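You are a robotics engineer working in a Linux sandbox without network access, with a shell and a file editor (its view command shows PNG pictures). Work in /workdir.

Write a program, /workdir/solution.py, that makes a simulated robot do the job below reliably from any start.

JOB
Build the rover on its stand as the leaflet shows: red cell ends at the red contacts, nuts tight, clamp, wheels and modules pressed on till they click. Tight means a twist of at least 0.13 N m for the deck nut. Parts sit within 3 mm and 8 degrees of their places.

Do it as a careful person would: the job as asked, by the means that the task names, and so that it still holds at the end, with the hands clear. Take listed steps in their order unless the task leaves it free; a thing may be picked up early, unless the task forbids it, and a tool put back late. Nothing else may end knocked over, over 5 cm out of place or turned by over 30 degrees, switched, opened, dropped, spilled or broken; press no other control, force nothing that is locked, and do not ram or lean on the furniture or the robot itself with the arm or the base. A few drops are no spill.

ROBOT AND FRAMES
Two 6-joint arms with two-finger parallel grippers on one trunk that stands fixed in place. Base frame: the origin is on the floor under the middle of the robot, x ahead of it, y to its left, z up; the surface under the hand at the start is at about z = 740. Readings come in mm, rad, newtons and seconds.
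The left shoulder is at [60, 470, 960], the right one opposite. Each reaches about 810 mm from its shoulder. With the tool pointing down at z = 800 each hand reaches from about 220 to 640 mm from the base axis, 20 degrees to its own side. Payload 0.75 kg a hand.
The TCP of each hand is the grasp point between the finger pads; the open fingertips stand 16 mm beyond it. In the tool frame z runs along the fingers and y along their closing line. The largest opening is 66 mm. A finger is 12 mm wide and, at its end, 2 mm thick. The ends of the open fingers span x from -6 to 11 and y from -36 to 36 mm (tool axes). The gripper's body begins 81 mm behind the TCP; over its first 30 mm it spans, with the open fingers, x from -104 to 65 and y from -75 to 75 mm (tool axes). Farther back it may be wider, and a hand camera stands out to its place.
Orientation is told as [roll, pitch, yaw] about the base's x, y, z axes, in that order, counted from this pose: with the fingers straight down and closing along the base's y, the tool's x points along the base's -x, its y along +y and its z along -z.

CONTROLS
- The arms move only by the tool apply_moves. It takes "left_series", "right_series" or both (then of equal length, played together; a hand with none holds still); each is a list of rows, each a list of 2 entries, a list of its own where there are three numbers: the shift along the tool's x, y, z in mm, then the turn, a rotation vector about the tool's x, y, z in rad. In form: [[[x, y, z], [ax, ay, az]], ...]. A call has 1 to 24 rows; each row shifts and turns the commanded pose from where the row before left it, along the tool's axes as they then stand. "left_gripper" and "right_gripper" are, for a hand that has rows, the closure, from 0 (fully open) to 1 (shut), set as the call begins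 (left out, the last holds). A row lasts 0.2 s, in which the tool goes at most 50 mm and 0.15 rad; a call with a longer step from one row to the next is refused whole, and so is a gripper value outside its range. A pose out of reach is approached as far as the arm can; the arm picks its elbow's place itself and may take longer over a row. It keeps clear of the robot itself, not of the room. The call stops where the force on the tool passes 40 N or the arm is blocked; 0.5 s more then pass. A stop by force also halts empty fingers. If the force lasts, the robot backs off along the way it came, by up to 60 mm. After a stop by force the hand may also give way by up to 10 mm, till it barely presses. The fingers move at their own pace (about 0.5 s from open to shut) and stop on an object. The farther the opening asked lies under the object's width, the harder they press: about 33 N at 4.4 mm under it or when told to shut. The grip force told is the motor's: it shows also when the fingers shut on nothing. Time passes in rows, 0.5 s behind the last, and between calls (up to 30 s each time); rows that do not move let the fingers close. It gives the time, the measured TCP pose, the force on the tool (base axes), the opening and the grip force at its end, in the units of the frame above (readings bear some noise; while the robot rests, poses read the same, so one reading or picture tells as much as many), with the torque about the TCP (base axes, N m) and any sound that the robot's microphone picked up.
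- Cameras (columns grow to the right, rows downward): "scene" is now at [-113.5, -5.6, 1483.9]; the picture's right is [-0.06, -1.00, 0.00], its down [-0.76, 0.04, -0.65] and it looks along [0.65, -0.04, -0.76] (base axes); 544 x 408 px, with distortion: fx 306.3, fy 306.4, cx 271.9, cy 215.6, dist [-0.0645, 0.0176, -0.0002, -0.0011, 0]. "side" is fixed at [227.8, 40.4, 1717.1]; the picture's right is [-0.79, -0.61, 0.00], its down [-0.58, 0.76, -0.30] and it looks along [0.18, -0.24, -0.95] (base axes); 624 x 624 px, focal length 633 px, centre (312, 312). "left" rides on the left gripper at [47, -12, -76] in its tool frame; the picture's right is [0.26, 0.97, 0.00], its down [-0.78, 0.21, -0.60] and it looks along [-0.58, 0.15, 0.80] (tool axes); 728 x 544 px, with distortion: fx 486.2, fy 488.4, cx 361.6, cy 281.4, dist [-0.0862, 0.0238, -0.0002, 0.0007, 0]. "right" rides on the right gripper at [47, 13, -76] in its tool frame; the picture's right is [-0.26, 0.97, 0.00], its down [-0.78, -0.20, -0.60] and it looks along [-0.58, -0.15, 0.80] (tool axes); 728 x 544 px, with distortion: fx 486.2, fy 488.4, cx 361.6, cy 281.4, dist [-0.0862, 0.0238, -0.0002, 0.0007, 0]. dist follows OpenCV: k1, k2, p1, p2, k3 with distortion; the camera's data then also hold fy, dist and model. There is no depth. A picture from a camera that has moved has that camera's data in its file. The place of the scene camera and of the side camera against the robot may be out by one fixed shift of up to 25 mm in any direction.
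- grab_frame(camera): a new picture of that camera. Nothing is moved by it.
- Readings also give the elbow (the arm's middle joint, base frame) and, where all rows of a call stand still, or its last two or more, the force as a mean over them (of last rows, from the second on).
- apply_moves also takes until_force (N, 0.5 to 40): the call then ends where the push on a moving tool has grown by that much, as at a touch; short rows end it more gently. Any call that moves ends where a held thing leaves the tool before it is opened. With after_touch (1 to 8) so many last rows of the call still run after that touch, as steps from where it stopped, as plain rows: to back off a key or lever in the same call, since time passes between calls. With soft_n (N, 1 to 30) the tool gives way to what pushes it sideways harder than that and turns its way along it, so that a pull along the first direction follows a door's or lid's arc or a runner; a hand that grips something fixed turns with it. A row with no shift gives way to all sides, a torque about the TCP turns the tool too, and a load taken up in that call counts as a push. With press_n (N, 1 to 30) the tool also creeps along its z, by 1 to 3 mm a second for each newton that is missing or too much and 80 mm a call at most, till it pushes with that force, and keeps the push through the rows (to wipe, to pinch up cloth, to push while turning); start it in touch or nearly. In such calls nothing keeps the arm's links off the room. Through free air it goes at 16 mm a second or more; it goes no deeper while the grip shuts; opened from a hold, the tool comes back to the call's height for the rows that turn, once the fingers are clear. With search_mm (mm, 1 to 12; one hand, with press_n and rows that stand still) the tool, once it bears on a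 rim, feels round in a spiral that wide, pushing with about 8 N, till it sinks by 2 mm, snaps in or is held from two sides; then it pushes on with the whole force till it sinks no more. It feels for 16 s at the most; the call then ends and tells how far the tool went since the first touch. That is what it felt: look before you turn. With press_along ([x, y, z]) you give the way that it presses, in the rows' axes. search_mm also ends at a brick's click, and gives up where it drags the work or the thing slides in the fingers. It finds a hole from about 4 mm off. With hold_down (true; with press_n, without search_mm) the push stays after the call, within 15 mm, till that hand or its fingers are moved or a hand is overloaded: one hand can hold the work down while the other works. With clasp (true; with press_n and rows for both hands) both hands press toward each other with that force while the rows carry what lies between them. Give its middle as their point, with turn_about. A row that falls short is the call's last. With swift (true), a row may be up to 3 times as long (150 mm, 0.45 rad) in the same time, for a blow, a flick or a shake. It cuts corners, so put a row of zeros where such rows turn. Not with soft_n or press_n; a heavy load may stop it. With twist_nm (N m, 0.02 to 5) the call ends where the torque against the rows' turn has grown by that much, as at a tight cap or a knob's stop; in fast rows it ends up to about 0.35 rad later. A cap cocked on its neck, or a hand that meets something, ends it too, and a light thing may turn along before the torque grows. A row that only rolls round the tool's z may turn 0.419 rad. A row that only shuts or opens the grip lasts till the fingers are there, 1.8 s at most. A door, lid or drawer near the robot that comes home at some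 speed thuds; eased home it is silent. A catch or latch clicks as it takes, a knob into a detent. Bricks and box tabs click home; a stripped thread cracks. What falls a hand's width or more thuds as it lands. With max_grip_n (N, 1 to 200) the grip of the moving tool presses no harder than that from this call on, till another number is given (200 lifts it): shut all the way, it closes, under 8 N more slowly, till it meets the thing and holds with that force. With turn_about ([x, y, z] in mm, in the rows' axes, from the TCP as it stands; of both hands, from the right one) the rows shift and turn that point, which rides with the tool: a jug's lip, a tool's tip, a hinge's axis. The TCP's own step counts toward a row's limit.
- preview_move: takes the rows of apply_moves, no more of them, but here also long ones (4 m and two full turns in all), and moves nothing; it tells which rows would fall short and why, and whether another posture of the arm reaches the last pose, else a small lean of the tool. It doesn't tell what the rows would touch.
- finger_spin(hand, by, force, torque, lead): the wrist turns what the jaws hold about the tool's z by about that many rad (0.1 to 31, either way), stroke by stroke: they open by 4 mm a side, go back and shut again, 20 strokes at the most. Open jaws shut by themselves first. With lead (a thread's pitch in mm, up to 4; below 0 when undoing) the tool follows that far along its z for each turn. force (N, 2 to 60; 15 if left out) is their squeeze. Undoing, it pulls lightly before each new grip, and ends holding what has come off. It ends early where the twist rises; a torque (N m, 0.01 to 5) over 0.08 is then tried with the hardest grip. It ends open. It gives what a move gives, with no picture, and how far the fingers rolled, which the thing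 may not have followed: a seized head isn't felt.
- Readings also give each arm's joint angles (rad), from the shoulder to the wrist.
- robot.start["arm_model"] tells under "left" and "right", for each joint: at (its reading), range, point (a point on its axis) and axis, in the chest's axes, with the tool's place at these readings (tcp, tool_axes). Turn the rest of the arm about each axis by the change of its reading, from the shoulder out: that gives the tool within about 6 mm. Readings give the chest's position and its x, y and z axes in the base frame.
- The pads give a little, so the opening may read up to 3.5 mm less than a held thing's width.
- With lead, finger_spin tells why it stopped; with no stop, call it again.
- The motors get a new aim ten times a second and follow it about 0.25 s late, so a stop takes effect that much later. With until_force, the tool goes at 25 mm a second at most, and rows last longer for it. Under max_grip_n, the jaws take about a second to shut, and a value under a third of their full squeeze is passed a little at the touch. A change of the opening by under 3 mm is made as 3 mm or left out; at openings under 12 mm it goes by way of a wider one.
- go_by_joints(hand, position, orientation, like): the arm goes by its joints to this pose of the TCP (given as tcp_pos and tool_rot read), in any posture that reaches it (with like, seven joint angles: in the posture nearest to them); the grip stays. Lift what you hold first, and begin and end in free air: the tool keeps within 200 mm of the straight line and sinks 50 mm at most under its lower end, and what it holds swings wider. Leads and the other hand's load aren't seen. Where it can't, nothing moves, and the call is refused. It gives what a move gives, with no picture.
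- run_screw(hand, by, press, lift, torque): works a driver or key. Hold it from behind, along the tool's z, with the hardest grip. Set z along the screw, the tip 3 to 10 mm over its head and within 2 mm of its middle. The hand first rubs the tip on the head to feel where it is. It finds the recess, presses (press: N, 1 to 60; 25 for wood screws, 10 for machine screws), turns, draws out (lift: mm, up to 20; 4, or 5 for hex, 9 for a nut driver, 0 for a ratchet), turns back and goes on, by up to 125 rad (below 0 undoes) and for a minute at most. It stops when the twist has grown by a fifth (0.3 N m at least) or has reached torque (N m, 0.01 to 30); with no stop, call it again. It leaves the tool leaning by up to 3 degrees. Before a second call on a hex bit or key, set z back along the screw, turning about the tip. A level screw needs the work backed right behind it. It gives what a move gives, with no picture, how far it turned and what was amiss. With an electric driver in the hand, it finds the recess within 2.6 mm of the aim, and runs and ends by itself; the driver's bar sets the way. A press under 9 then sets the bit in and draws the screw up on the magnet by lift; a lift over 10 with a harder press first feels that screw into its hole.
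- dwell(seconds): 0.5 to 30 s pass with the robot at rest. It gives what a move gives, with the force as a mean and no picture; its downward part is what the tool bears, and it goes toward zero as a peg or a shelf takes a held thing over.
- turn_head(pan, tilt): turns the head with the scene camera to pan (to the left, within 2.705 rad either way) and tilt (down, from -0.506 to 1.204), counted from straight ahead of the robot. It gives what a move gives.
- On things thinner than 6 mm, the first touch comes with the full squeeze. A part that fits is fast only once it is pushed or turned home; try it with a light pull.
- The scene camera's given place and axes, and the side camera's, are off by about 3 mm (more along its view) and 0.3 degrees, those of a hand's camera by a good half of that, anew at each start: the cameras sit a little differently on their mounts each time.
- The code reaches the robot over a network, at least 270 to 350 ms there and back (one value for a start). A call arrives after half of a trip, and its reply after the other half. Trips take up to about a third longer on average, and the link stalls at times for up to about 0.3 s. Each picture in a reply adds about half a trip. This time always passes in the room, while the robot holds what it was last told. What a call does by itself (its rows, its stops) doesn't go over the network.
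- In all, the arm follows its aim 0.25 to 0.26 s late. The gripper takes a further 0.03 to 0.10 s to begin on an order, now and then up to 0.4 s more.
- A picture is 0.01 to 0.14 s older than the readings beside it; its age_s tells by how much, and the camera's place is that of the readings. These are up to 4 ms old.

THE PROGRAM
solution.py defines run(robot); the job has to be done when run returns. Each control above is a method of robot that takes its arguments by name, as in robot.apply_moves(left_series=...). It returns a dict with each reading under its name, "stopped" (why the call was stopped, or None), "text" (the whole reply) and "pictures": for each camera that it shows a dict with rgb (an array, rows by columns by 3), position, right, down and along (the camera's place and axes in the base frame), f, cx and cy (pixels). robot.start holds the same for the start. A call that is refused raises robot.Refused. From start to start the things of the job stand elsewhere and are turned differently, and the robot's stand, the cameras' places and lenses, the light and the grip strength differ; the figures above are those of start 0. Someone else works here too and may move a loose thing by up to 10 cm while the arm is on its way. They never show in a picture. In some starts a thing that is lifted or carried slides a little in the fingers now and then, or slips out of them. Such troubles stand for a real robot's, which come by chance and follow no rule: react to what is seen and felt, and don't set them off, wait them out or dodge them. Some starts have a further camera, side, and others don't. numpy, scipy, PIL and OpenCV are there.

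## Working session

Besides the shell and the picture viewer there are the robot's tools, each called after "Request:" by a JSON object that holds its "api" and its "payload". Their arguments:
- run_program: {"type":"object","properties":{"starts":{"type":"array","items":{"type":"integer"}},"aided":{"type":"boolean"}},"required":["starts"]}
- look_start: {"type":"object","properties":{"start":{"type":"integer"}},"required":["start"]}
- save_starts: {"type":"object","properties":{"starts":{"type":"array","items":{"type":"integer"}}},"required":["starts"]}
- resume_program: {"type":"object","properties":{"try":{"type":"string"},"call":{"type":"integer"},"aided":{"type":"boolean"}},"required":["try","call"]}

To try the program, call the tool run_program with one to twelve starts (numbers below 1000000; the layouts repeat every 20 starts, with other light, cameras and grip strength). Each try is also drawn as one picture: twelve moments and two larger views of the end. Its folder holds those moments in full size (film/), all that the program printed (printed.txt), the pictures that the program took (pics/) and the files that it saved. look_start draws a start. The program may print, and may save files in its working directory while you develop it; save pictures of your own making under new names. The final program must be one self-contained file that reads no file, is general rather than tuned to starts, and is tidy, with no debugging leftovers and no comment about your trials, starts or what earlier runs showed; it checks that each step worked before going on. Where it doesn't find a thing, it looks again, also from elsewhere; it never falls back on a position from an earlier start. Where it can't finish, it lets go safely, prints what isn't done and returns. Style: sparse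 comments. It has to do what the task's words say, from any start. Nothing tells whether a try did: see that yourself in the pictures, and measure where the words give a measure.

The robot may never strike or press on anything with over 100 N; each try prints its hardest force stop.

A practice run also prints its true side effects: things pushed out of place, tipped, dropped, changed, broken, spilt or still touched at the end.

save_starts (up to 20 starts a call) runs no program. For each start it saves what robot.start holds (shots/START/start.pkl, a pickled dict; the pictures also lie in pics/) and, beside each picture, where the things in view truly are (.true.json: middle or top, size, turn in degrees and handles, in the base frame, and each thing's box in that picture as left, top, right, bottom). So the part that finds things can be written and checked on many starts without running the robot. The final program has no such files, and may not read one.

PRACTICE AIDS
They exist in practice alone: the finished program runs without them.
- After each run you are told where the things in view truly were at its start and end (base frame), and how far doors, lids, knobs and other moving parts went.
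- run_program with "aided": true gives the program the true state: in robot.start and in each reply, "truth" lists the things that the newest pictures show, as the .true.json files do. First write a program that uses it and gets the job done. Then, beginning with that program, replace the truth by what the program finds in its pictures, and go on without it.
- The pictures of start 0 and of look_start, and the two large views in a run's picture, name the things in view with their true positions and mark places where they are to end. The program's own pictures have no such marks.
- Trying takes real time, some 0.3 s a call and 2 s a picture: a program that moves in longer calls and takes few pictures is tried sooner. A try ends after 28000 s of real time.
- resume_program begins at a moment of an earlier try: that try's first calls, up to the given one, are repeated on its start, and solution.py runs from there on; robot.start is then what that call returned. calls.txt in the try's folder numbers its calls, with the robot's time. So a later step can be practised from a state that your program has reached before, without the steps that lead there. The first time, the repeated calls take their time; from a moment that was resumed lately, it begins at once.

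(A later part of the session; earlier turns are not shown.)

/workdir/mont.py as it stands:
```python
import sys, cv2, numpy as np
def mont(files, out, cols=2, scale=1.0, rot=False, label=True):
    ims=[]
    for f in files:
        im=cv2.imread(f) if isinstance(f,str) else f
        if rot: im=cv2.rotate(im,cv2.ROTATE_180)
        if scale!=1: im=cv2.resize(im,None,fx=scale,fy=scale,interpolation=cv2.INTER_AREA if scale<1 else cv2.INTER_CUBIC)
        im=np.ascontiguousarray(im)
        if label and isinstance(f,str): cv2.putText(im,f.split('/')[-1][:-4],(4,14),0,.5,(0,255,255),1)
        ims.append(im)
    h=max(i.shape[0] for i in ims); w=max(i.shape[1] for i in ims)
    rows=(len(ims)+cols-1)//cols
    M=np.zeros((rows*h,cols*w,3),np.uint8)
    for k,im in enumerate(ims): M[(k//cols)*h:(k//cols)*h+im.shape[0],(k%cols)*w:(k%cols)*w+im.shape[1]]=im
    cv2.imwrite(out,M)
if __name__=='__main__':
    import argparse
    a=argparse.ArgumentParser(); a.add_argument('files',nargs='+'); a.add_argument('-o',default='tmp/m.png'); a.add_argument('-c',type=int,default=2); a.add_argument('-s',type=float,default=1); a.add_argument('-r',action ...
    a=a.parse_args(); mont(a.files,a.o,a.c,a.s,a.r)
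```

```bash
cd /workdir && cat src/a_geom.py src/b_shape.py src/c_vision.py
```

```text
"""Builds the rover kit on its stand.

The station and the parts are described by boxes and cylinders. Their edges are fitted to the hand
cameras' pictures, which gives the true pose of the hand and of every part in the station's frame.
Lengths are in mm, angles in rad.
"""
import itertools
from functools import lru_cache

import cv2
import numpy as np
from scipy.spatial.transform import Rotation

cv2.setNumThreads(1)
PI = np.pi
EX, EY, EZ = np.eye(3)
DOWN = np.diag([-1., 1., -1.])


class Trouble(Exception):
    """A step did not work out."""


# ---------------------------------------------------------------- geometry

def rx(a):
    c, s = np.cos(a), np.sin(a)
    return np.array([[1, 0, 0], [0, c, -s], [0, s, c]])


def ry(a):
    c, s = np.cos(a), np.sin(a)
    return np.array([[c, 0, s], [0, 1, 0], [-s, 0, c]])


def rz(a):
    c, s = np.cos(a), np.sin(a)
    return np.array([[c, -s, 0], [s, c, 0], [0, 0, 1]])


def pose(p=(0, 0, 0), R=None):
    T = np.eye(4)
    T[:3, 3] = p
    if R is not None:
        T[:3, :3] = R
    return T


def inv(T):
    return pose(-T[:3, :3].T @ T[:3, 3], T[:3, :3].T)


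def apply(T, P):
    return np.asarray(P, float) @ T[:3, :3].T + T[:3, 3]


def shifted(T, d):
    return pose(T[:3, 3] + d, T[:3, :3])


def norm(v):
    return np.linalg.norm(v, axis=-1)


def unit(v):
    return v / np.maximum(norm(v), 1e-9)[..., None]


def wrap(a, period=2 * PI):
    return (a + period / 2) % period - period / 2


def rotation(v):
    return cv2.Rodrigues(np.asarray(v, float))[0]


def rotvec(R):
    return Rotation.from_matrix(R).as_rotvec()


def step(d):
    """Pose of a small motion [shift, rotation vector]."""
    return pose(d[:3], rotation(d[3:]))


def change(A, B):
    """The motion, in A's axes, that takes A to B."""
    D = inv(A) @ B
    return np.r_[D[:3, 3], rotvec(D[:3, :3])]


def blend(A, B, f):
    return A @ step(change(A, B) * f)


def adjoint(T):
    """Carries a small motion from T's own axes to those that T is given in."""
    R = T[:3, :3]
    return np.block([[R, np.cross(T[:3, 3], R.T).T], [np.zeros((3, 3)), R]])


def spread(shift, turn):
    return np.diag(np.r_[np.ones(3) * shift, np.ones(3) * turn] ** 2)


def heading(v):
    return np.arctan2(v[1], v[0])


def angle(a, b):
    return np.arccos(np.clip(unit(np.asarray(a, float)) @ unit(np.asarray(b, float)), -1, 1))


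def swing(a, b):
    """The least rotation that takes direction a to direction b."""
    axis = np.cross(a, b)
    if norm(axis) < 1e-6:
        axis = np.cross(a, EX if abs(a[0]) < .9 else EY)
    return rotation(unit(axis) * angle(a, b))


# ---------------------------------------------------------------- shapes

BOX, ROD, LINE = range(3)
AXES = {'x': ry(PI / 2), 'y': rx(-PI / 2), 'z': np.eye(3)}


def box(x, y, z, colour, turn=0.):
    lo, hi = np.sort([x, y, z], axis=1).T
    return [(BOX, (lo + hi) / 2, rz(turn), (hi - lo) / 2, colour)]


def rod(at, span, radius, colour, axis='z'):
    """A cylinder along an axis; `at` holds its two other coordinates."""
    centre = np.insert(np.array(at, float), 'xyz'.index(axis), np.mean(span))
    return [(ROD, centre, AXES[axis], np.array([radius, radius, abs(span[1] - span[0]) / 2]), colour)]


def plate(x, y, z, r, colour):
    inner_x, inner_y = (x[0] + r, x[1] - r), (y[0] + r, y[1] - r)
    corners = [rod(at, z, r, colour)[0] for at in itertools.product(inner_x, inner_y)]
    return box(inner_x, y, z, colour) + box(x, inner_y, z, colour) + corners


def line(a, b, z, colour):
    a, b = np.array([*a, z], float), np.array([*b, z], float)
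    return [(LINE, (a + b) / 2, rz(heading(b - a)), np.array([norm(b - a) / 2, 0, 0]), colour)]


def outline(x, y, colour, corner=6):
    return sum([line((u, y[0] + corner), (u, y[1] - corner), 0, colour) for u in x]
               + [line((x[0] + corner, v), (x[1] - corner, v), 0, colour) for v in y], [])


class Shape:
    """A union of solids, with points sampled along all their edges."""
    PITCH = 1.2

    def __init__(self, solids):
        self.kind, self.centre, self.axes, self.half, self.colour = (np.array(c) for c in zip(*solids))
        rows = [np.c_[np.full(len(e), i), np.arange(len(e)), e]
                for i in range(len(solids)) for e in self._edges(self.kind[i], self.half[i])]
        rows = np.vstack(rows)
        self.owner, self.rank = rows[:, 0].astype(int), rows[:, 1].astype(int)
        axes = self.axes[self.owner]
        self.points = self.centre[self.owner] + np.einsum('nij,nj->ni', axes, rows[:, 2:5])
        self.along, self.face_a, self.face_b = (np.einsum('nij,nj->ni', axes, rows[:, k:k + 3]) for k in (5, 8, 11))

    def _run(self, half):
        n = int((2 * half - .8) / self.PITCH)
        return (np.arange(n) - (n - 1) / 2) * self.PITCH

    def _edges(self, kind, h):
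        def pack(*columns):
            return np.hstack(np.broadcast_arrays(*columns))
        eye = np.eye(3)
        if kind == LINE:
            yield pack(np.outer(self._run(h[0]), EX), EX, EZ, EZ)
        elif kind == BOX:
            for k, a, b in itertools.product(range(3), (-1, 1), (-1, 1)):
                u, v = a * eye[k - 1], b * eye[k - 2]
                if h[k] > 1.1:
                    yield pack(np.outer(self._run(h[k]), eye[k]) + (u + v) * h, eye[k], u, v)
        else:
            t = np.linspace(0, 2 * PI, max(12, int(2 * PI * h[0] / self.PITCH)), endpoint=False)
            out = np.c_[np.cos(t), np.sin(t), 0 * t]
            for end in (-1, 1) if h[2] > .1 else (1,):
                yield pack(out * h[0] + end * h[2] * EZ, np.cross(EZ, out), out, end * EZ)

    def edges(self, eye):
        """Points, tangents, owners and ranks of the edges that face an eye."""
        to_eye = eye - self.points
        keep = ((to_eye * self.face_a).sum(1) > 0) | ((to_eye * self.face_b).sum(1) > 0)
        found = [(self.points[keep], self.along[keep], self.owner[keep], self.rank[keep])]
        for i in np.flatnonzero((self.kind == ROD) & (self.half[:, 2] > 1.1)):
            e, r = (eye - self.centre[i]) @ self.axes[i], self.half[i, 0]
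            if norm(e[:2]) > 1.5 * r:
                run = self._run(self.half[i, 2])
                for side in (-1, 1):
                    t = heading(e) + side * np.arccos(r / norm(e[:2]))
                    P = (np.outer(run, EZ) + [r * np.cos(t), r * np.sin(t), 0]) @ self.axes[i].T + self.centre[i]
                    found.append((P, np.tile(self.axes[i][:, 2], (len(P), 1)), np.full(len(P), i), np.arange(len(P))))
        return [np.concatenate(c) for c in zip(*found)]


class Scene:
    """Placed shapes, for casting rays and measuring clearances."""

    def __init__(self, bodies):
        columns = []
        for n, (shape, T) in enumerate(bodies):
            k = shape.kind != LINE
            columns.append((shape.kind[k], apply(T, shape.centre[k]), T[:3, :3] @ shape.axes[k], shape.half[k],
                            shape.colour[k], np.full(k.sum(), n), np.flatnonzero(k)))
        self.kind, self.centre, self.axes, self.half, self.colour, self.body, self.index = (
            np.concatenate(c) for c in zip(*columns))
        self.radius = norm(self.half)

    def cast(self, eye, rays):
        """Range, solid (-1: none) and surface normal of the first hit of unit rays."""
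        to = self.centre - eye
        ray, solid = np.nonzero(rays @ to.T > np.where(norm(to) > self.radius, np.sqrt(
            np.maximum((to ** 2).sum(1) - self.radius ** 2, 0)), -1e9))
        o = np.einsum('nji,nj->ni', self.axes, -to)[solid]
        d = np.einsum('nji,nj->ni', self.axes[solid], rays[ray])
        d[np.abs(d) < 1e-9] = 1e-9
        h, round_ = self.half[solid], self.kind[solid] == ROD
        near, far = -o / d - h / np.abs(d), -o / d + h / np.abs(d)
        a, b = d[:, 0] ** 2 + d[:, 1] ** 2, o[:, 0] * d[:, 0] + o[:, 1] * d[:, 1]
        root = b * b - a * (o[:, 0] ** 2 + o[:, 1] ** 2 - h[:, 0] ** 2)
        root = np.sign(root) * np.sqrt(np.abs(root))
        near[round_, :2], far[round_, :2] = ((-b - root) / a)[round_, None], ((-b + root) / a)[round_, None]
        t = near.max(1)
        hits = np.flatnonzero((t < far.min(1)) & (t > 0))
        hits = hits[np.argsort(-t[hits])]
        first = np.full(len(rays), -1)
        first[ray[hits]] = hits
        met = first >= 0
        k = first[met]
        face = near[k].argmax(1)
        n = -np.eye(3)[face] * np.sign(d[k])
        wall = round_[k] & (face < 2)
        n[wall] = unit((o[k] + d[k] * t[k, None]) * [1, 1, 0])[wall]
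        reach, which, normal = np.full(len(rays), 1e4), np.full(len(rays), -1), np.tile(EZ, (len(rays), 1))
        reach[met], which[met], normal[met] = t[k], solid[k], np.einsum('nij,nj->ni', self.axes[solid[k]], n)
        return reach, which, normal

    def distance(self, P, limit=30.):
        """Distance of each point from the nearest solid (negative inside), up to a limit."""
        gap = (P ** 2).sum(1)[:, None] - 2 * P @ self.centre.T + (self.centre ** 2).sum(1)
        point, solid = np.nonzero(gap < (self.radius + limit) ** 2)
        q = np.einsum('nji,nj->ni', self.axes[solid], P[point] - self.centre[solid])
        round_ = self.kind[solid] == ROD
        q[round_, 0] = norm(q[round_, :2])
        q = np.abs(q) - self.half[solid]
        q[round_, 1] = -1e3
        out = np.full(len(P), float(limit))
        np.minimum.at(out, point, norm(np.maximum(q, 0)) + np.minimum(q.max(1), 0))
        return out


# ---------------------------------------------------------------- pictures

TONES = np.array([[1 / 3, 1 / 3, 1 / 3], [1., -1, 0], [0, -1, 1.]])


def tones(rgb):
    """Log brightness and two log colour ratios."""
    return np.log(np.maximum(rgb, 0) + 14) @ TONES.T.astype(np.float32)


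def sample(image, uv):
    flat = uv.reshape(-1, 2).astype(np.float32)
    rows = np.resize(flat, (len(flat) // 512 + 1, 512, 2))
    out = cv2.remap(image, rows, None, cv2.INTER_LINEAR, borderMode=cv2.BORDER_REPLICATE)
    return out.reshape(-1, *image.shape[2:])[:len(flat)].reshape(*uv.shape[:-1], *image.shape[2:])


class View:
    """A picture; T is its camera's pose in the frame that things are looked for in."""

    def __init__(self, picture):
        self.rgb = cv2.GaussianBlur(picture['rgb'].astype(np.float32), (0, 0), .7)
        self.focal = np.array([picture['f'], picture.get('fy', picture['f'])])
        self.middle = np.array([picture['cx'], picture['cy']])
        self.dist = np.array(picture.get('dist', np.zeros(5)), float)
        axes = np.array([picture['right'], picture['down'], picture['along']]).T
        self.T = pose(picture['position'], Rotation.from_matrix(axes).as_matrix())
        self.free = np.zeros(self.rgb.shape[:2], np.uint8)
        self.free[3:-3, 3:-3] = 1

    def pixel(self, X):
        """Pixels of points given in the camera's axes."""
        z = np.maximum(X[..., 2], 1.)
        x, y = X[..., 0] / z, X[..., 1] / z
        k1, k2, p1, p2, k3 = self.dist
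        r = np.minimum(x * x + y * y, 1.5)
        return np.stack([x * k + 2 * p1 * x * y + p2 * (r + 2 * x * x),
                         y * k + 2 * p2 * x * y + p1 * (r + 2 * y * y)], -1) * self.focal + self.middle

    def project(self, P):
        return self.pixel(apply(inv(self.T), P))

    def rays(self, uv):
        K = np.array([[self.focal[0], 0, self.middle[0]], [0, self.focal[1], self.middle[1]], [0, 0, 1]])
        xy = cv2.undistortPoints(np.asarray(uv, float).reshape(-1, 1, 2), K, self.dist)[:, 0]
        return unit(np.c_[xy, np.ones(len(xy))]) @ self.T[:3, :3].T

    def on_level(self, uv, z):
        d = self.rays(uv)
        return self.T[:3, 3] + d * ((z - self.T[2, 3]) / d[:, 2:])

    def shows(self, uv):
        u, v = np.moveaxis(np.clip(uv, 0, np.array(self.free.shape[::-1]) - 1).round().astype(int), -1, 0)
        return self.free[v, u] > 0


def shaded(scene, which, normal):
    return scene.colour[which] * (.64 + .36 * np.clip(normal[:, 2:], -.3, 1))


class Edges:
    """The visible edge points of one placed shape, each with the like edges that lie near it in a picture."""
    KEPT = 4

    def __init__(self, view, shape, T, others, reach, most=900, pitch=4.):
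        eye = view.T[:3, 3]
        P, along, owner, rank = shape.edges(apply(inv(T), eye))
        to_camera = inv(view.T) @ T
        X = apply(to_camera, P)
        stride = np.maximum(1, np.round(pitch * X[:, 2] / view.focal[0] / shape.PITCH))
        keep = np.flatnonzero((X[:, 2] > 20) & (rank % stride == 0) & view.shows(view.pixel(X)))
        keep = keep[np.linspace(0, len(keep) - 1, min(len(keep), int(2.5 * most))).astype(int)]
        P, along, owner, X = P[keep], along[keep], owner[keep], X[keep]
        sight = apply(T, P) - eye
        far = norm(sight)
        side = np.cross(unit(sight), along @ T[:3, :3].T)
        good = norm(side) > .3
        side = unit(side) * (far / view.focal[0])[:, None]
        scene = Scene([(shape, T)] + list(others))
        (r0, w0, n0), (r1, w1, n1) = (scene.cast(eye, unit(sight + s * .35 * side)) for s in (-1, 1))
        thin = shape.kind[owner] == LINE
        own = [(w >= 0) & (scene.body[w] == 0) & (scene.index[w] == owner) for w in (w0, w1)]
        good &= (np.minimum(r0, r1) > far - 1.5) & (own[0] | own[1] | thin)
        (r0, w0, n0), (r1, w1, n1) = (scene.cast(eye, unit(sight + s * .9 * side)) for s in (-1, 1))
        c0, c1 = tones(shaded(scene, w0, n0)), tones(shaded(scene, w1, n1))
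        expect = np.where(thin[:, None], tones(shape.colour[owner]) - c0, c1 - c0)
        good &= (norm(expect) > .1) & (np.minimum(r0, r1) > far - 6)
        keep = np.flatnonzero(good)
        keep = keep[np.linspace(0, len(keep) - 1, min(len(keep), most)).astype(int)]
        self.points, self.owner, X, thin, self.expect = P[keep], owner[keep], X[keep], thin[keep], expect[keep]
        self.uv = view.pixel(X)
        slope = np.stack([view.pixel(X + .01 * axis) - self.uv for axis in to_camera[:3, :3].T], -1) / .01
        tangent = unit(np.einsum('nij,nj->ni', slope, along[keep]))
        self.normal = np.c_[-tangent[:, 1], tangent[:, 0]]
        self.normal *= np.sign(np.einsum('ni,nij,nj->n', self.normal, slope, side[keep] @ T[:3, :3]))[:, None]
        pull = np.einsum('ni,nij->nj', self.normal, slope)
        self.J = np.c_[pull, np.cross(self.points, pull)]
        self._search(view, tangent, thin, reach)

    def _search(self, view, tangent, thin, reach):
        s = np.arange(-reach - 4, reach + 5)
        across = self.uv[:, None] + s[:, None] * self.normal[:, None]
        rgb = sum(sample(view.rgb, across + k * tangent[:, None]) for k in (-1.5, 0, 1.5)) / 3
        tone = tones(rgb)

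        def filtered(v):
            rise = v[:, 4:-2] - v[:, 2:-4] + .5 * (v[:, 5:-1] - v[:, 1:-5])
            return np.where(thin[:, None, None], 2 * v[:, 3:-3] - v[:, 6:] - v[:, :-6], rise)
        seen, plain = filtered(tone), filtered(rgb)
        size = norm(self.expect)[:, None]
        match = (seen * self.expect[:, None]).sum(2) / size
        mid = match[:, 1:-1]
        alike = np.maximum(mid, 0) / (norm(seen[:, 1:-1]) + 1e-6)
        merit = alike ** 2 * mid ** 2 / (mid ** 2 + (.04 + .15 * np.minimum(size, 1)) ** 2)
        merit *= (mid >= match[:, :-2]) & (mid > match[:, 2:]) & view.shows(across[:, 4:-4])
        best = np.argsort(-merit, 1)[:, :self.KEPT]
        self.merit = np.take_along_axis(merit, best, 1)
        rows = np.arange(len(best))[:, None]
        a, b, c = ((plain[rows, best + k] * plain[rows, best + 1]).sum(2) for k in range(3))
        self.offset = best - reach + np.clip((a - c) / np.minimum(2 * (a - 2 * b + c), -1e-6), -.9, .9)


class Fit:
    """Pose of a shape that agrees best with the pictures, starting from T with covariance cov (its own axes)."""
    NOISE = 1.6

    def __init__(self, shape, T, cov, views, others=(), tries=1200, most=900):
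        self.T, start = T, T
        stiff = np.linalg.inv(cov)
        self.info, self.count, self.score, self.share = np.zeros((6, 6)), 0, 0., 0.
        for first in (True, False, False):
            sets = [Edges(v, shape, self.T, others, 5, most) for v in views]
            J = np.vstack([e.J for e in sets])
            if len(J) < 8:
                return
            reach = int(np.clip(2.5 * np.sqrt(np.percentile(((J @ cov) * J).sum(1), 70)), 5, 36))
            if first and reach > 5:
                sets = [Edges(v, shape, self.T, others, reach, most) for v in views]
            offset, merit = np.vstack([e.offset for e in sets]), np.vstack([e.merit for e in sets])
            before = change(start, self.T)
            seeds = self._seeds(J, offset, merit, cov, reach, tries) if first else [np.zeros(6)]
            results = [self._settle(J, offset, merit, stiff, before, d, first) for d in seeds]
            self.score, d, weight = max(results, key=lambda r: r[0])
            self.T = self.T @ step(d)
            self.info, self.count, self.share = J.T @ (J * weight[:, None]) / self.NOISE ** 2, len(J), weight.mean()
            self.edges, self.weight = sets, weight
            if not first and np.percentile(np.abs(J @ d), 90) < 1:
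                break

    @staticmethod
    def _seeds(J, offset, merit, cov, reach, tries):
        few = np.linspace(0, len(J) - 1, min(len(J), 300)).astype(int)
        grid = np.arange(-reach - 1, reach + 2)
        table = (merit[few, :, None] * np.exp(-.5 * ((grid - offset[few, :, None]) / (1 + reach / 10)) ** 2)).max(1)
        table[:, [0, -1]] = 0
        z = np.random.default_rng(0).normal(size=(tries, 6)) * np.linspace(0, 1.3, tries)[:, None] ** .3
        d = z @ np.linalg.cholesky(cov).T
        moved = J[few] @ d.T
        score = np.take_along_axis(table, np.clip(moved.round().astype(int) + reach + 1, 0, len(grid) - 1), 1).sum(0)
        seeds = [np.zeros(6)]
        for _ in range(7):
            k = score.argmax()
            seeds.append(d[k])
            score[np.abs(moved - moved[:, k:k + 1]).mean(0) < 1 + reach / 12] = -1
        return seeds

    def _settle(self, J, offset, merit, stiff, before, d, wide):
        for width in (3.5, 2.8, 2.2, 1.7, 1.3, 1., 1.) if wide else (1.5, 1.2, 1., .9, .9):
            miss = offset - (J @ d)[:, None]
            like = merit / (1 + (miss / width) ** 2 / 2) ** 2
            pick = like.argmax(1)[:, None]
            weight, aim = np.take_along_axis(like, pick, 1)[:, 0], np.take_along_axis(offset, pick, 1)[:, 0]
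            w = weight / (self.NOISE * width) ** 2
            d = np.linalg.solve(J.T @ (J * w[:, None]) + stiff, J.T @ (w * aim) - stiff @ before)
        return weight.sum() - (d + before) @ stiff @ (d + before) * .5, d, weight
```

```bash
cd /workdir && cat ba.py models.py lib.py py build.py exp/base.py
```

```text
from lib import *
GREY,GREEN,BLUE,RED,BLACK=(150,152,156),(70,115,90),(55,95,165),(190,45,45),(28,28,30)
WHITE,GOLD,STEEL=(205,205,200),(200,165,70),(160,160,155)
def finger_mask(view,C,w):
    for s in (-1,1):
        for pts in ([(x,y,19.5) for x in (-3,7.5) for y in (0,2)]+[(x,y,-45) for x in (-17,19.5) for y in (3,32)],
                    [(x,y,z) for x,z in ((18,-31),(41.5,-64),(-20,-62),(-15,-31)) for y in (3,40)]):
            P=np.array(pts,float); P[:,1]=s*(P[:,1]+w/2)
            P=(P[:,None,None]+(P[None,:,None]-P[:,None,None])*np.linspace(0,1,12)[:,None]).reshape(-1,3)
            uv=view.pixel(apply(inv(C),P))
            hull=cv2.convexHull(np.clip(uv,-9000,9000).astype(np.int32))
            cv2.fillConvexPoly(view.free,hull,0); cv2.polylines(view.free,[hull],True,0,26)
def load(run,o,tags=('',)):
    V=[]
    for l in pickle.load(open(f'runs/{run}/log.pkl','rb')):
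        if l['kind']!='pic' or l['tag'] not in tags: continue
        r,h=l['r'],l['h']; v=View(l['pic']); v.rgb=None; v.raw=l['pic']['rgb']
        v.tool=pose(r[h+'_tcp_pos'],Rotation.from_euler('xyz',r[h+'_tool_rot']).as_matrix()@DOWN)
        v.read=v.T.copy(); v.h=h; v.r=r; v.run=run; v.o=np.array(o,float)
        finger_mask(v,inv(v.tool)@v.T,r[h+'_gripper_width'])
        v.T=shifted(v.T,-v.o); V.append(v)
    return V
class lit:
    def __init__(s,*v): s.v=v
    def __enter__(s):
        for v in s.v: v.rgb=cv2.GaussianBlur(v.raw.astype(np.float32),(0,0),.7)
    def __exit__(s,*a):
        for v in s.v: v.rgb=None
TABLE=Shape(box((-203,500),(-600,600),(-30,-8),GREEN)); TABLE=(TABLE,np.eye(4))
def locate(v,shape,shift,turn,others=(),**kw):
    A=adjoint(v.T@pose([0,0,130]))
    f=Fit(shape,np.eye(4),A@spread(shift,turn)@A.T,[v],[TABLE]+list(others),**kw)
    return inv(f.T)@v.T,f
OUT=dict(clamp=(87,114,-218.5,-109),snd=(75,111,-329.5,-293.5),spc=(-2.5,66,-267,-201),rng=(2.5,35,-335.5,-280),nut=(-112.5,-30.5,-277.5,-194.5),
 mr=(-50,22.5,-172,-121),wr=(-114,-62,-162,-122.5),ml=(-50,22.5,121,172),wl=(-114,-62,122.5,162),cell=(48.5,122.5,111,188.5),ctl=(-119,-82.5,256,320),drv=(-118.5,-81.5,192.5,231.5))
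def mat0():
    s=plate((-134,134),(-348,348),(-8,0),8,GREY)+outline((-130,130),(-344,344),GOLD)
    for a in OUT.values(): s+=outline(a[:2],a[2:],WHITE)
    return s

class P(dict):
    __getattr__=dict.__getitem__
def arrays(solids): return [np.array(c) for c in list(zip(*solids))[1:4]]
def sens(fn,p,names):
    c0,a0,h0=arrays(fn(P(p))); out=[]
    for n in names:
        q=P(p); q[n]+=1e-3; c,a,h=arrays(fn(q)); out.append(((c-c0)*1e3,(a*h[:,None]-a0*h0[:,None])*1e3))
    return np.array([o[0] for o in out]),np.array([o[1] for o in out])
def adjust(fn,p,V,inst=None,fixed=(),sched=((8,3),(6,2),(5,1.5),(4,1),(4,.8)),others=lambda v:[TABLE],cams=True,poses=True,pcov=None,damp=1.,verbose=True):
    """inst: {key:(T,[views])}; None -> the body is at identity in all views"""
    inst=inst or {0:[np.eye(4),V]}
    if cams: poses=False
    names=[n for n in p if n not in fixed]; m=len(names)
    for reach,width in sched:
        S=Shape(fn(P(p))); dc,dA=sens(fn,p,names) if m else (np.zeros((0,len(S.kind),3)),np.zeros((0,len(S.kind),3,3)))
        groups=[(k,[v]) for k in inst for v in inst[k][1]] if cams else [(k,inst[k][1]) for k in inst]
        data=[]
        for k,vs in groups:
            Js,Ks,O,M=[],[],[],[]
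            for v in vs:
                with lit(v): e=Edges(v,S,inst[k][0],others(v),reach,most=2500,pitch=3)
                u=np.einsum('nji,nj->ni',S.axes[e.owner],e.points-S.centre[e.owner])/np.maximum(S.half[e.owner],1e-6)
                dP=dc[:,e.owner]+np.einsum('mnij,nj->mni',dA[:,e.owner],u)
                Js.append(e.J); Ks.append(np.einsum('mni,ni->nm',dP,e.J[:,:3])); O.append(e.offset); M.append(e.merit)
            data.append([np.vstack(x) for x in (Js,Ks,O,M)]+[np.zeros(6)])
        dp=np.zeros(m); pc=np.diag([1,1,1,3e3,3e3,3e3]) if pcov is None else np.linalg.inv(pcov)
        if not(cams or poses): pc=np.eye(6)*1e15
        for it in range(5):
            H=np.eye(m)*damp*20; g=np.zeros(m); keep=[]; tot=[];res=[]
            for J,K,O,M,d in data:
                miss=O-(J@d+K@dp)[:,None]; like=M/(1+(miss/width)**2/2)**2; b=like.argmax(1)[:,None]
                w=np.take_along_axis(like,b,1)[:,0]; y=np.take_along_axis(O,b,1)[:,0]; tot.append(w); res.append(np.take_along_axis(miss,b,1)[w>.3,0])
                A=np.linalg.inv(J.T@(J*w[:,None])+pc); B=K.T@(J*w[:,None]); a=J.T@(w*y)
                H+=K.T@(K*w[:,None])-B@A@B.T; g+=K.T@(w*y)-B@A@a; keep.append((A,B,a))
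            dp=np.linalg.solve(H,g) if m else dp
            for D,(A,B,a) in zip(data,keep): D[4]=A@(a-B.T@dp)
        for n,x in zip(names,dp): p[n]+=x
        for (k,vs),D,w in zip(groups,data,tot):
            if cams: vs[0].T=inst[k][0]@inv(step(D[4]))@inv(inst[k][0])@vs[0].T; vs[0].share=w.mean()
            else: inst[k][0]=inst[k][0]@step(D[4])
        if verbose: print('share %.3f rms %.2f'%(np.concatenate(tot).mean(),np.concatenate(res).std()),end='; ')
    if verbose:
        sd=np.sqrt(np.diag(np.linalg.inv(H))) if m else []
        print('\n'+', '.join(f"{n}={p[n]:.2f}"+('?' if s>.06 else '') for n,s in zip(names,sd)))
    return p
def views(runs=('005_start3','005_start9'),src='sfm'):
    V=[]
    for run in runs:
        W=load(run,{'005_start3':(410,60,748),'005_start9':(410,-140,748),'005_start11':(410,10,748)}[run])
        for v,t in zip(W,pickle.load(open(f'tmp/{src}_{run}.pkl','rb'))[0]): v.T=t
        V+=W
    return V
def saveviews(V,dst='ba'):
    for run in set(v.run for v in V): pickle.dump(([v.T for v in V if v.run==run],),open(f'tmp/{dst}_{run}.pkl','wb'))
from ba import *
OUT=dict(clamp=(86,112.5,-219,-109),snd=(74,110,-329.5,-293.5),spc=(-3,65,-267,-201),rng=(2.5,34.5,-336,-280),nut=(-113,-31,-277.5,-193),
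 mr=(-51,21.5,-172,-120),wr=(-115,-62,-162,-122),ml=(-51,21.5,120,172),wl=(-115,-62,122,162),cell=(47,122,112,190),ctl=(-121,-83,258,322),drv=(-121,-83,195,235))
PM=dict(mx=132,mx0=-132,my=350,mr=9,gx=128.5,gx0=-128.5,gy=346.5,mz=-8)
for k,a in OUT.items():
    for i in range(4): PM[k+str(i)]=a[i]
def mat(p):
    s=plate((p.mx0,p.mx),(-p.my,p.my),(p.mz,0),p.mr,GREY)+outline((p.gx0,p.gx),(-p.gy,p.gy),GOLD)
    for k in OUT: s+=outline((p[k+'0'],p[k+'1']),(p[k+'2'],p[k+'3']),WHITE)
    return s
PC=dict(cx=83,cx0=-83,cy=55,cr=8,z=24,zb=20,p0=0,p1=70,pr=3,pz=28,hr=3.8,s1x=74,s1y=34.5,s0x=-74,s0y=45,sr=2.4,sr2=2.4,sz=70,szb=56,
 a0=-6,a1=-3,b0=59,b1=62,i0=27,i1=30,iz=38,o0=52,o1=55,oz=30,ez=32,k0=38,k1=52,ky=18,kz=46,qx=45,qy=12.5,qr=2.5,qz=52,
 c0=33.3,c1=36.3,cz=40,cw=12,c_a=-21,c_b=-57,l0=18,l1=28,li=9.7,lo=11.7,lz=33)
def chassis(p):
    z=p.z
    s=plate((p.cx0,p.cx),(-p.cy,p.cy),(p.zb,z),p.cr,BLUE)+plate((p.k0,p.k1),(-p.ky,p.ky),(z,p.kz),2,BLUE)
    for x in (p.p0,p.p1): s+=rod((x,0),(z,p.pz),p.pr,STEEL)+rod((x,0),(z,z+.05),p.hr,BLACK)
    for g in (-1,1):
        for at in ((p.s1x,g*p.s1y),(p.s0x,g*p.s0y)): s+=rod(at,(z,p.szb),p.sr,BLUE)+rod(at,(p.szb,p.sz),p.sr2,STEEL)
        s+=box((p.a0,p.a1),(g*p.i0,g*p.o1),(z,p.ez),BLUE)+box((p.b0,p.b1),(g*p.i0,g*p.o1),(z,p.ez),BLUE)
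        s+=box((p.a1,p.b0),(g*p.i0,g*p.i1),(z,p.iz),BLUE)+box((p.a1,p.b0),(g*p.o0,g*p.o1),(z,p.oz),BLUE)
        s+=rod((p.qx,g*p.qy),(p.kz,p.qz),p.qr,BLUE)
        for x,red in ((p.c_a,-1),(p.c_b,1)):
            s+=box((x-p.cw,x+p.cw),(g*p.c0,g*p.c1),(z,p.cz),RED if g==red else BLACK)
            for f in (-1,1): s+=box((x+f*p.li,x+f*p.lo),(g*p.l0,g*p.l1),(z,p.lz),BLUE)
    return s
station=lambda p:mat(p)+chassis(p)
import os
os.environ['OPENBLAS_NUM_THREADS']='1'
import glob,pickle,time,json,sys
for _f in sorted(glob.glob('/workdir/src/*.py')): exec(compile(open(_f).read(),_f,'exec'))
from mont import mont
np.set_printoptions(precision=2,suppress=True,linewidth=200)
def draw(view,bodies,others=(),scale=1,img=None,crop=None,cols=((0,255,255),(255,0,255),(0,255,0),(255,255,0)),gain=1):
    im=np.clip((view.rgb if img is None else img)[...,::-1]*gain,0,255).astype('u1')
    im=cv2.resize(im,None,fx=scale,fy=scale,interpolation=cv2.INTER_CUBIC)
    for i,(s,T) in enumerate(bodies):
        e=Edges(view,s,T,[b for j,b in enumerate(bodies) if j!=i]+list(others),3,most=5000,pitch=5./scale)
        for u in (e.uv+.5)*scale-.5: cv2.circle(im,(int(u[0]*16),int(u[1]*16)),9,cols[i%len(cols)],-1,cv2.LINE_AA,4)
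    if crop is not None:
        c=(view.project(crop[0])*scale).astype(int); r=crop[1]
        im=cv2.getRectSubPix(im,(2*r,2*r),(float(c[0]),float(c[1])))
    return im
#!/bin/sh
rm -f /workdir/tmp/m.png
cd /workdir; PYTHONPATH=$PYTHONPATH:/workdir exec python3 "$@"
import glob,sys
def source(extra=()):
    return ''.join(open(f).read() for f in sorted(glob.glob('/workdir/src/*.py'))+list(extra))
if __name__=='__main__':
    open('/workdir/solution.py','w').write(source(sys.argv[1:]).rstrip()+'\n')
import time, pickle, os, sys
import numpy as np
from scipy.spatial.transform import Rotation as Rot
R0 = np.diag([-1., 1., -1.])
def rpy(r, p, y): return Rot.from_euler('xyz', [r, p, y]).as_matrix() @ R0
def Rz(a): c, s = np.cos(a), np.sin(a); return np.array([[c, -s, 0], [s, c, 0], [0, 0, 1.]])
def Ry(a): c, s = np.cos(a), np.sin(a); return np.array([[c, 0, s], [0, 1., 0], [-s, 0, c]])
def Rx(a): c, s = np.cos(a), np.sin(a); return np.array([[1., 0, 0], [0, c, -s], [0, s, c]])
SH = {'left': np.array([60., 470, 960]), 'right': np.array([60., -470, 960])}
SG = {'left': np.array([-1., 1, 1, -1, 1, -1]), 'right': np.ones(6)}
def getq(r, h): return np.array(r[h + '_joint angles'])[[0, 1, 3, 4, 5, 6]] * SG[h]
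def fk(h, q):
    A = Rz(q[0]); B = A @ Ry(q[1] + q[2]); R = B @ Rz(q[3]) @ Ry(q[4]) @ Rz(q[5])
    return SH[h] + A @ Ry(q[1]) @ [60, 0, 300.] + B[:, 2] * 300 + R[:, 2] * 199.7, R
def ik(h, p, R):
    w = p - R[:, 2] * 199.7 - SH[h]
    q1 = np.arctan2(w[1], w[0]); r = np.hypot(w[0], w[1]); d = np.linalg.norm(w); a = np.hypot(60, 300); o = np.arctan2(60, 300)
    c = (d * d - a * a - 9e4) / (600 * a)
    if abs(c) > 1: return None
    e = np.arccos(c)
    q2 = np.arctan2(r, w[2]) - np.arctan2(300 * np.sin(e), a + 300 * c) - o; q3 = e + o
    M = (Rz(q1) @ Ry(q2 + q3)).T @ R
    q = np.array([q1, q2, q3, np.arctan2(M[1, 2], M[0, 2]), np.arccos(M[2, 2]), np.arctan2(M[2, 1], -M[2, 0])])
    return q if q2 < 1.2 and q[4] < 2.18 and abs(q[5]) < 3.03 else None
LOG = []
class Arm:
    def __init__(s, robot, h):
        s.robot, s.h = robot, h
        s.p = np.array(robot.start[h + '_tcp_pos']); s.R = rpy(*robot.start[h + '_tool_rot']); s.r = robot.start
    def go(s, p, R, grip=None, step=35., rstep=.12, still=0, n=1, tag='', **kw):
        p = np.array(p, float)
        if ik(s.h, p, R) is None: print('unreach', p); return None
        rv = Rot.from_matrix(s.R.T @ R).as_rotvec()
        n = int(max(n, np.ceil(np.linalg.norm(p - s.p) / step), np.ceil(np.linalg.norm(rv) / rstep)))
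        rows = []; Rc = s.R
        for i in range(n):
            rows.append([list(Rc.T @ (p - s.p) / n), list(rv / n)])
            Rc = Rc @ Rot.from_rotvec(rv / n).as_matrix()
        rows += [[[0, 0, 0], [0, 0, 0]]] * still
        for i in range(0, len(rows), 24):
            a = {s.h + '_series': rows[i:i + 24]}
            if grip is not None: a[s.h + '_gripper'] = grip
            r = s.robot.apply_moves(**a, **kw)
            if r['stopped']: print('STOP', r['stopped']); break
        s.p, s.R, s.r = p, R, r
        LOG.append(dict(kind='move', h=s.h, p=p, R=R, tag=tag, r={k: v for k, v in r.items() if k not in ('pictures',)}))
        return r
    def goq(s, q, **kw): return s.go(*fk(s.h, q), **kw)
    def pic(s, tag=''):
        r = s.robot.grab_frame(camera=s.h)
        LOG.append(dict(kind='pic', h=s.h, tag=tag, pic=r['pictures'][s.h], r={k: v for k, v in s.r.items() if k not in ('pictures',)}))
        return r
def save(): pickle.dump(LOG, open('log.pkl', 'wb'))
```

View /workdir/start0/pics/000_scene.png

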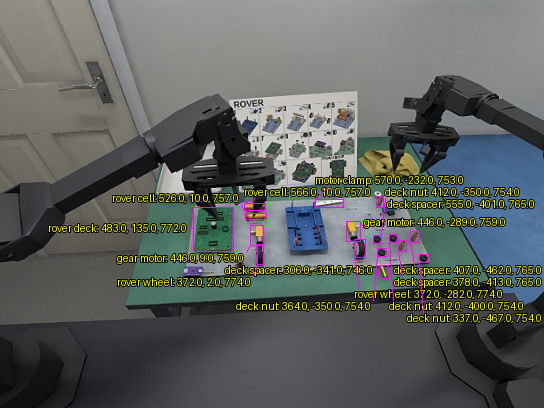

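```bash
cd /workdir && ls runs/002_start0/pics tmp && cat tmp/b1.py && cat exp/e3.py && python3 mont.py runs/002_start0/pics/007_right.png runs/002_start0/pics/009_right.png runs/002_start0/pics/011_right.png runs/002_start0/pics/013_right.png -c 2 -s 1 -o tmp/m.png
```

```text
runs/002_start0/pics:
000_left.json
000_left.png
000_right.json
000_right.png
000_scene.json
000_scene.png
000_side.json
000_side.png
003_right.json
003_right.png
006_right.json
006_right.png
008_right.json
008_right.png
010_right.json
010_right.png
013_right.json
013_right.png
015_right.json
015_right.png
017_right.json
017_right.png
020_right.json
020_right.png
023_right.json
023_right.png
027_right.json
027_right.png
030_right.json
030_right.png
032_left.json
032_left.png
035_left.json
035_left.png
037_left.json
037_left.png

tmp:
a1.py
a2.py
al_005_start3.pkl
al_005_start9.pkl
b1.py
g.py
g2.py
l1.py
m.png
m2.png
m3.png
o1.py
o1.txt
o2.py
o2.txt
p.pkl
poses.pkl
sfm.py
sfm_005_start3.pkl
sfm_005_start9.pkl
side0.png
side1.png
from models import *
V=views(); p=P({**PM,**PC})
S=Shape(mat(p))
for run in ('005_start3','005_start9'):
    W=[v for v in V if v.run==run]; U=W[:15]+W[32:48]
    with lit(*U): f=Fit(S,np.eye(4),np.diag([4,4,.01,1e-7,1e-7,1e-4])*2,U,[TABLE],most=300)
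    print(f.T[:3,3],f.share)
    for v in W: v.T=inv(f.T)@v.T
saveviews(V,'al')
adjust(station,p,V[::2],fixed=['mz'],cams=False,poses=False,sched=((8,3),(6,2),(5,1.5)))
pickle.dump(dict(p),open('tmp/p.pkl','wb'))
S=Shape(station(p)); ims=[]
for i in (19,25,52,57):
    with lit(V[i]): ims.append(draw(V[i],[(S,np.eye(4))],[TABLE],1.6,crop=([0,0,25],470),gain=1.3)[130:-130])
mont(ims,'tmp/m.png',2)
def lowest(p, R):
    pts = np.array([[x, y, z] for x in (-104, 65) for y in (-75, 75) for z in (-81, -111)] + [[0, 36, 16], [0, -36, 16]])
    w = p + pts @ R.T
    return w[:, 2].min(), w[:, 0].max()
def run(robot):
    d = [t for t in robot.start['truth'] if t['name'] == 'rover deck'][0]['centre']
    o = np.array([d[0] - 3, d[1] - 275, 748.])
    A = {h: Arm(robot, h) for h in SH}
    park = {'left': [250, 400, 1000], 'right': [250, -400, 1000]}
    for h in SH: A[h].go(park[h], R0)
    rng = np.random.default_rng(int(o[0] + o[1]))
    for h in SH:
        a = A[h]; sg = 1 if h == 'left' else -1
        cam = np.array([47, -12. * sg, -76]); look = np.array([-.58, .15 * sg, .8])
        poses = []
        targets = [(x, y, 0, 210) for y in sg * np.array([330, 270, 200, 130, 60]) for x in (-120, -30, 70)] + [(rng.uniform(-80, 40), rng.uniform(-30, 30), 20, rng.uniform(150, 200)) for i in range(22)]
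        for x, y, z, dist in targets:
            for k in range(3000):
                R = Rz(rng.uniform(-1, 1) * 1.3) @ Ry(rng.uniform(-.5, .8)) @ Rx(rng.uniform(-.5, .5)) @ R0
                v = R @ look
                if z == 0 and v[2] > -.9 + k * 1e-4: continue
                p = o + [x, y, z] - v * dist - R @ cam
                q = ik(h, p, R); lo, far = lowest(p, R)
                if q is not None and lo > 748 + 80 and far < o[0] + 170 and q[4] > .5 and abs(q[3]) < 1.5 and abs(q[5]) < 2.4 and q[2] > .55:
                    poses.append(q); break
        for q in poses:
            q0 = ik(h, a.p, a.R)
            n = int(np.ceil(np.abs(q - q0).max() / .5))
            for i in range(n):
                p, R = fk(h, q0 + (q - q0) * (i + 1) / n)
                a.go(p, R, still=2 if i == n - 1 else 0)
            a.pic()
        a.go(fk(h, q)[0] + [0, 0, 50], fk(h, q)[1])
        a.go(park[h], R0)
        for g in (0, .25, .5, .75, 1):
            a.go(a.p, a.R, grip=g, still=4); a.pic('grip')
    save()[ WARN:0@0.011] global loadsave.cpp:275 findDecoder imread_('runs/002_start0/pics/007_right.png'): can't open/read file: check file path/integrity
Traceback (most recent call last):
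  File "/workdir/mont.py", line 19, in <module>
    a=a.parse_args(); mont(a.files,a.o,a.c,a.s,a.r)
                      ~~~~^^^^^^^^^^^^^^^^^^^^^^^^^
  File "/workdir/mont.py", line 9, in mont
    if label and isinstance(f,str): cv2.putText(im,f.split('/')[-1][:-4],(4,14),0,.5,(0,255,255),1)
                                    ~~~~~~~~~~~^^^^^^^^^^^^^^^^^^^^^^^^^^^^^^^^^^^^^^^^^^^^^^^^^^^^
cv2.error: OpenCV(4.12.0) :-1: error: (-5:Bad argument) in function 'putText'
> Overload resolution failed:
>  - img data type = object is not supported
>  - Expected Ptr<cv::UMat> for argument 'img'
```

View /workdir/tmp/m.png

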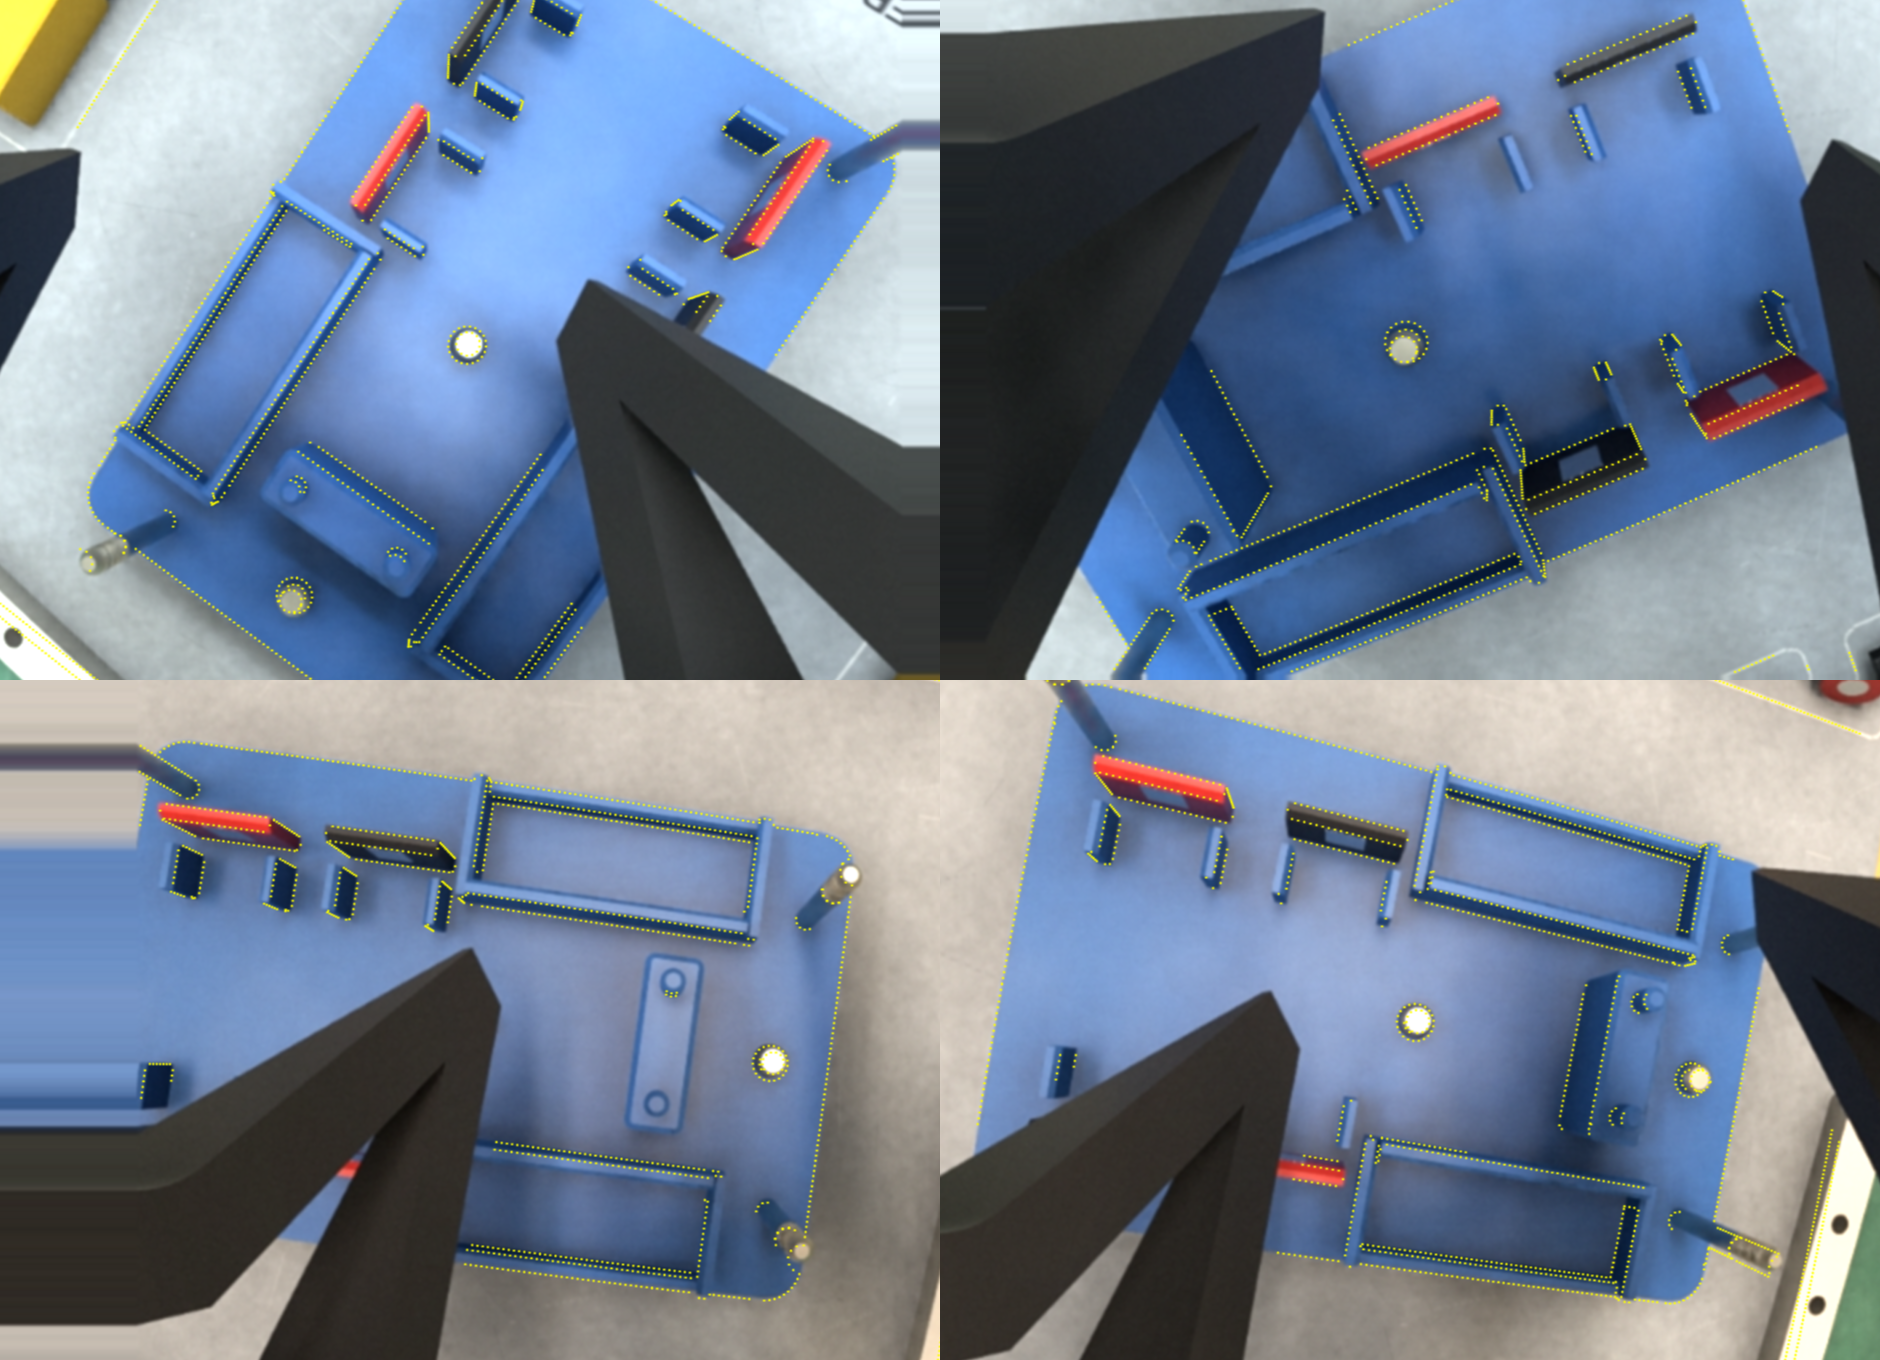

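```bash
cd /workdir && python3 mont.py runs/002_start0/pics/006_right.png runs/002_start0/pics/008_right.png runs/002_start0/pics/010_right.png runs/002_start0/pics/013_right.png -c 2 -s 1.2 -o tmp/m.png
```

```text
(no output)
```

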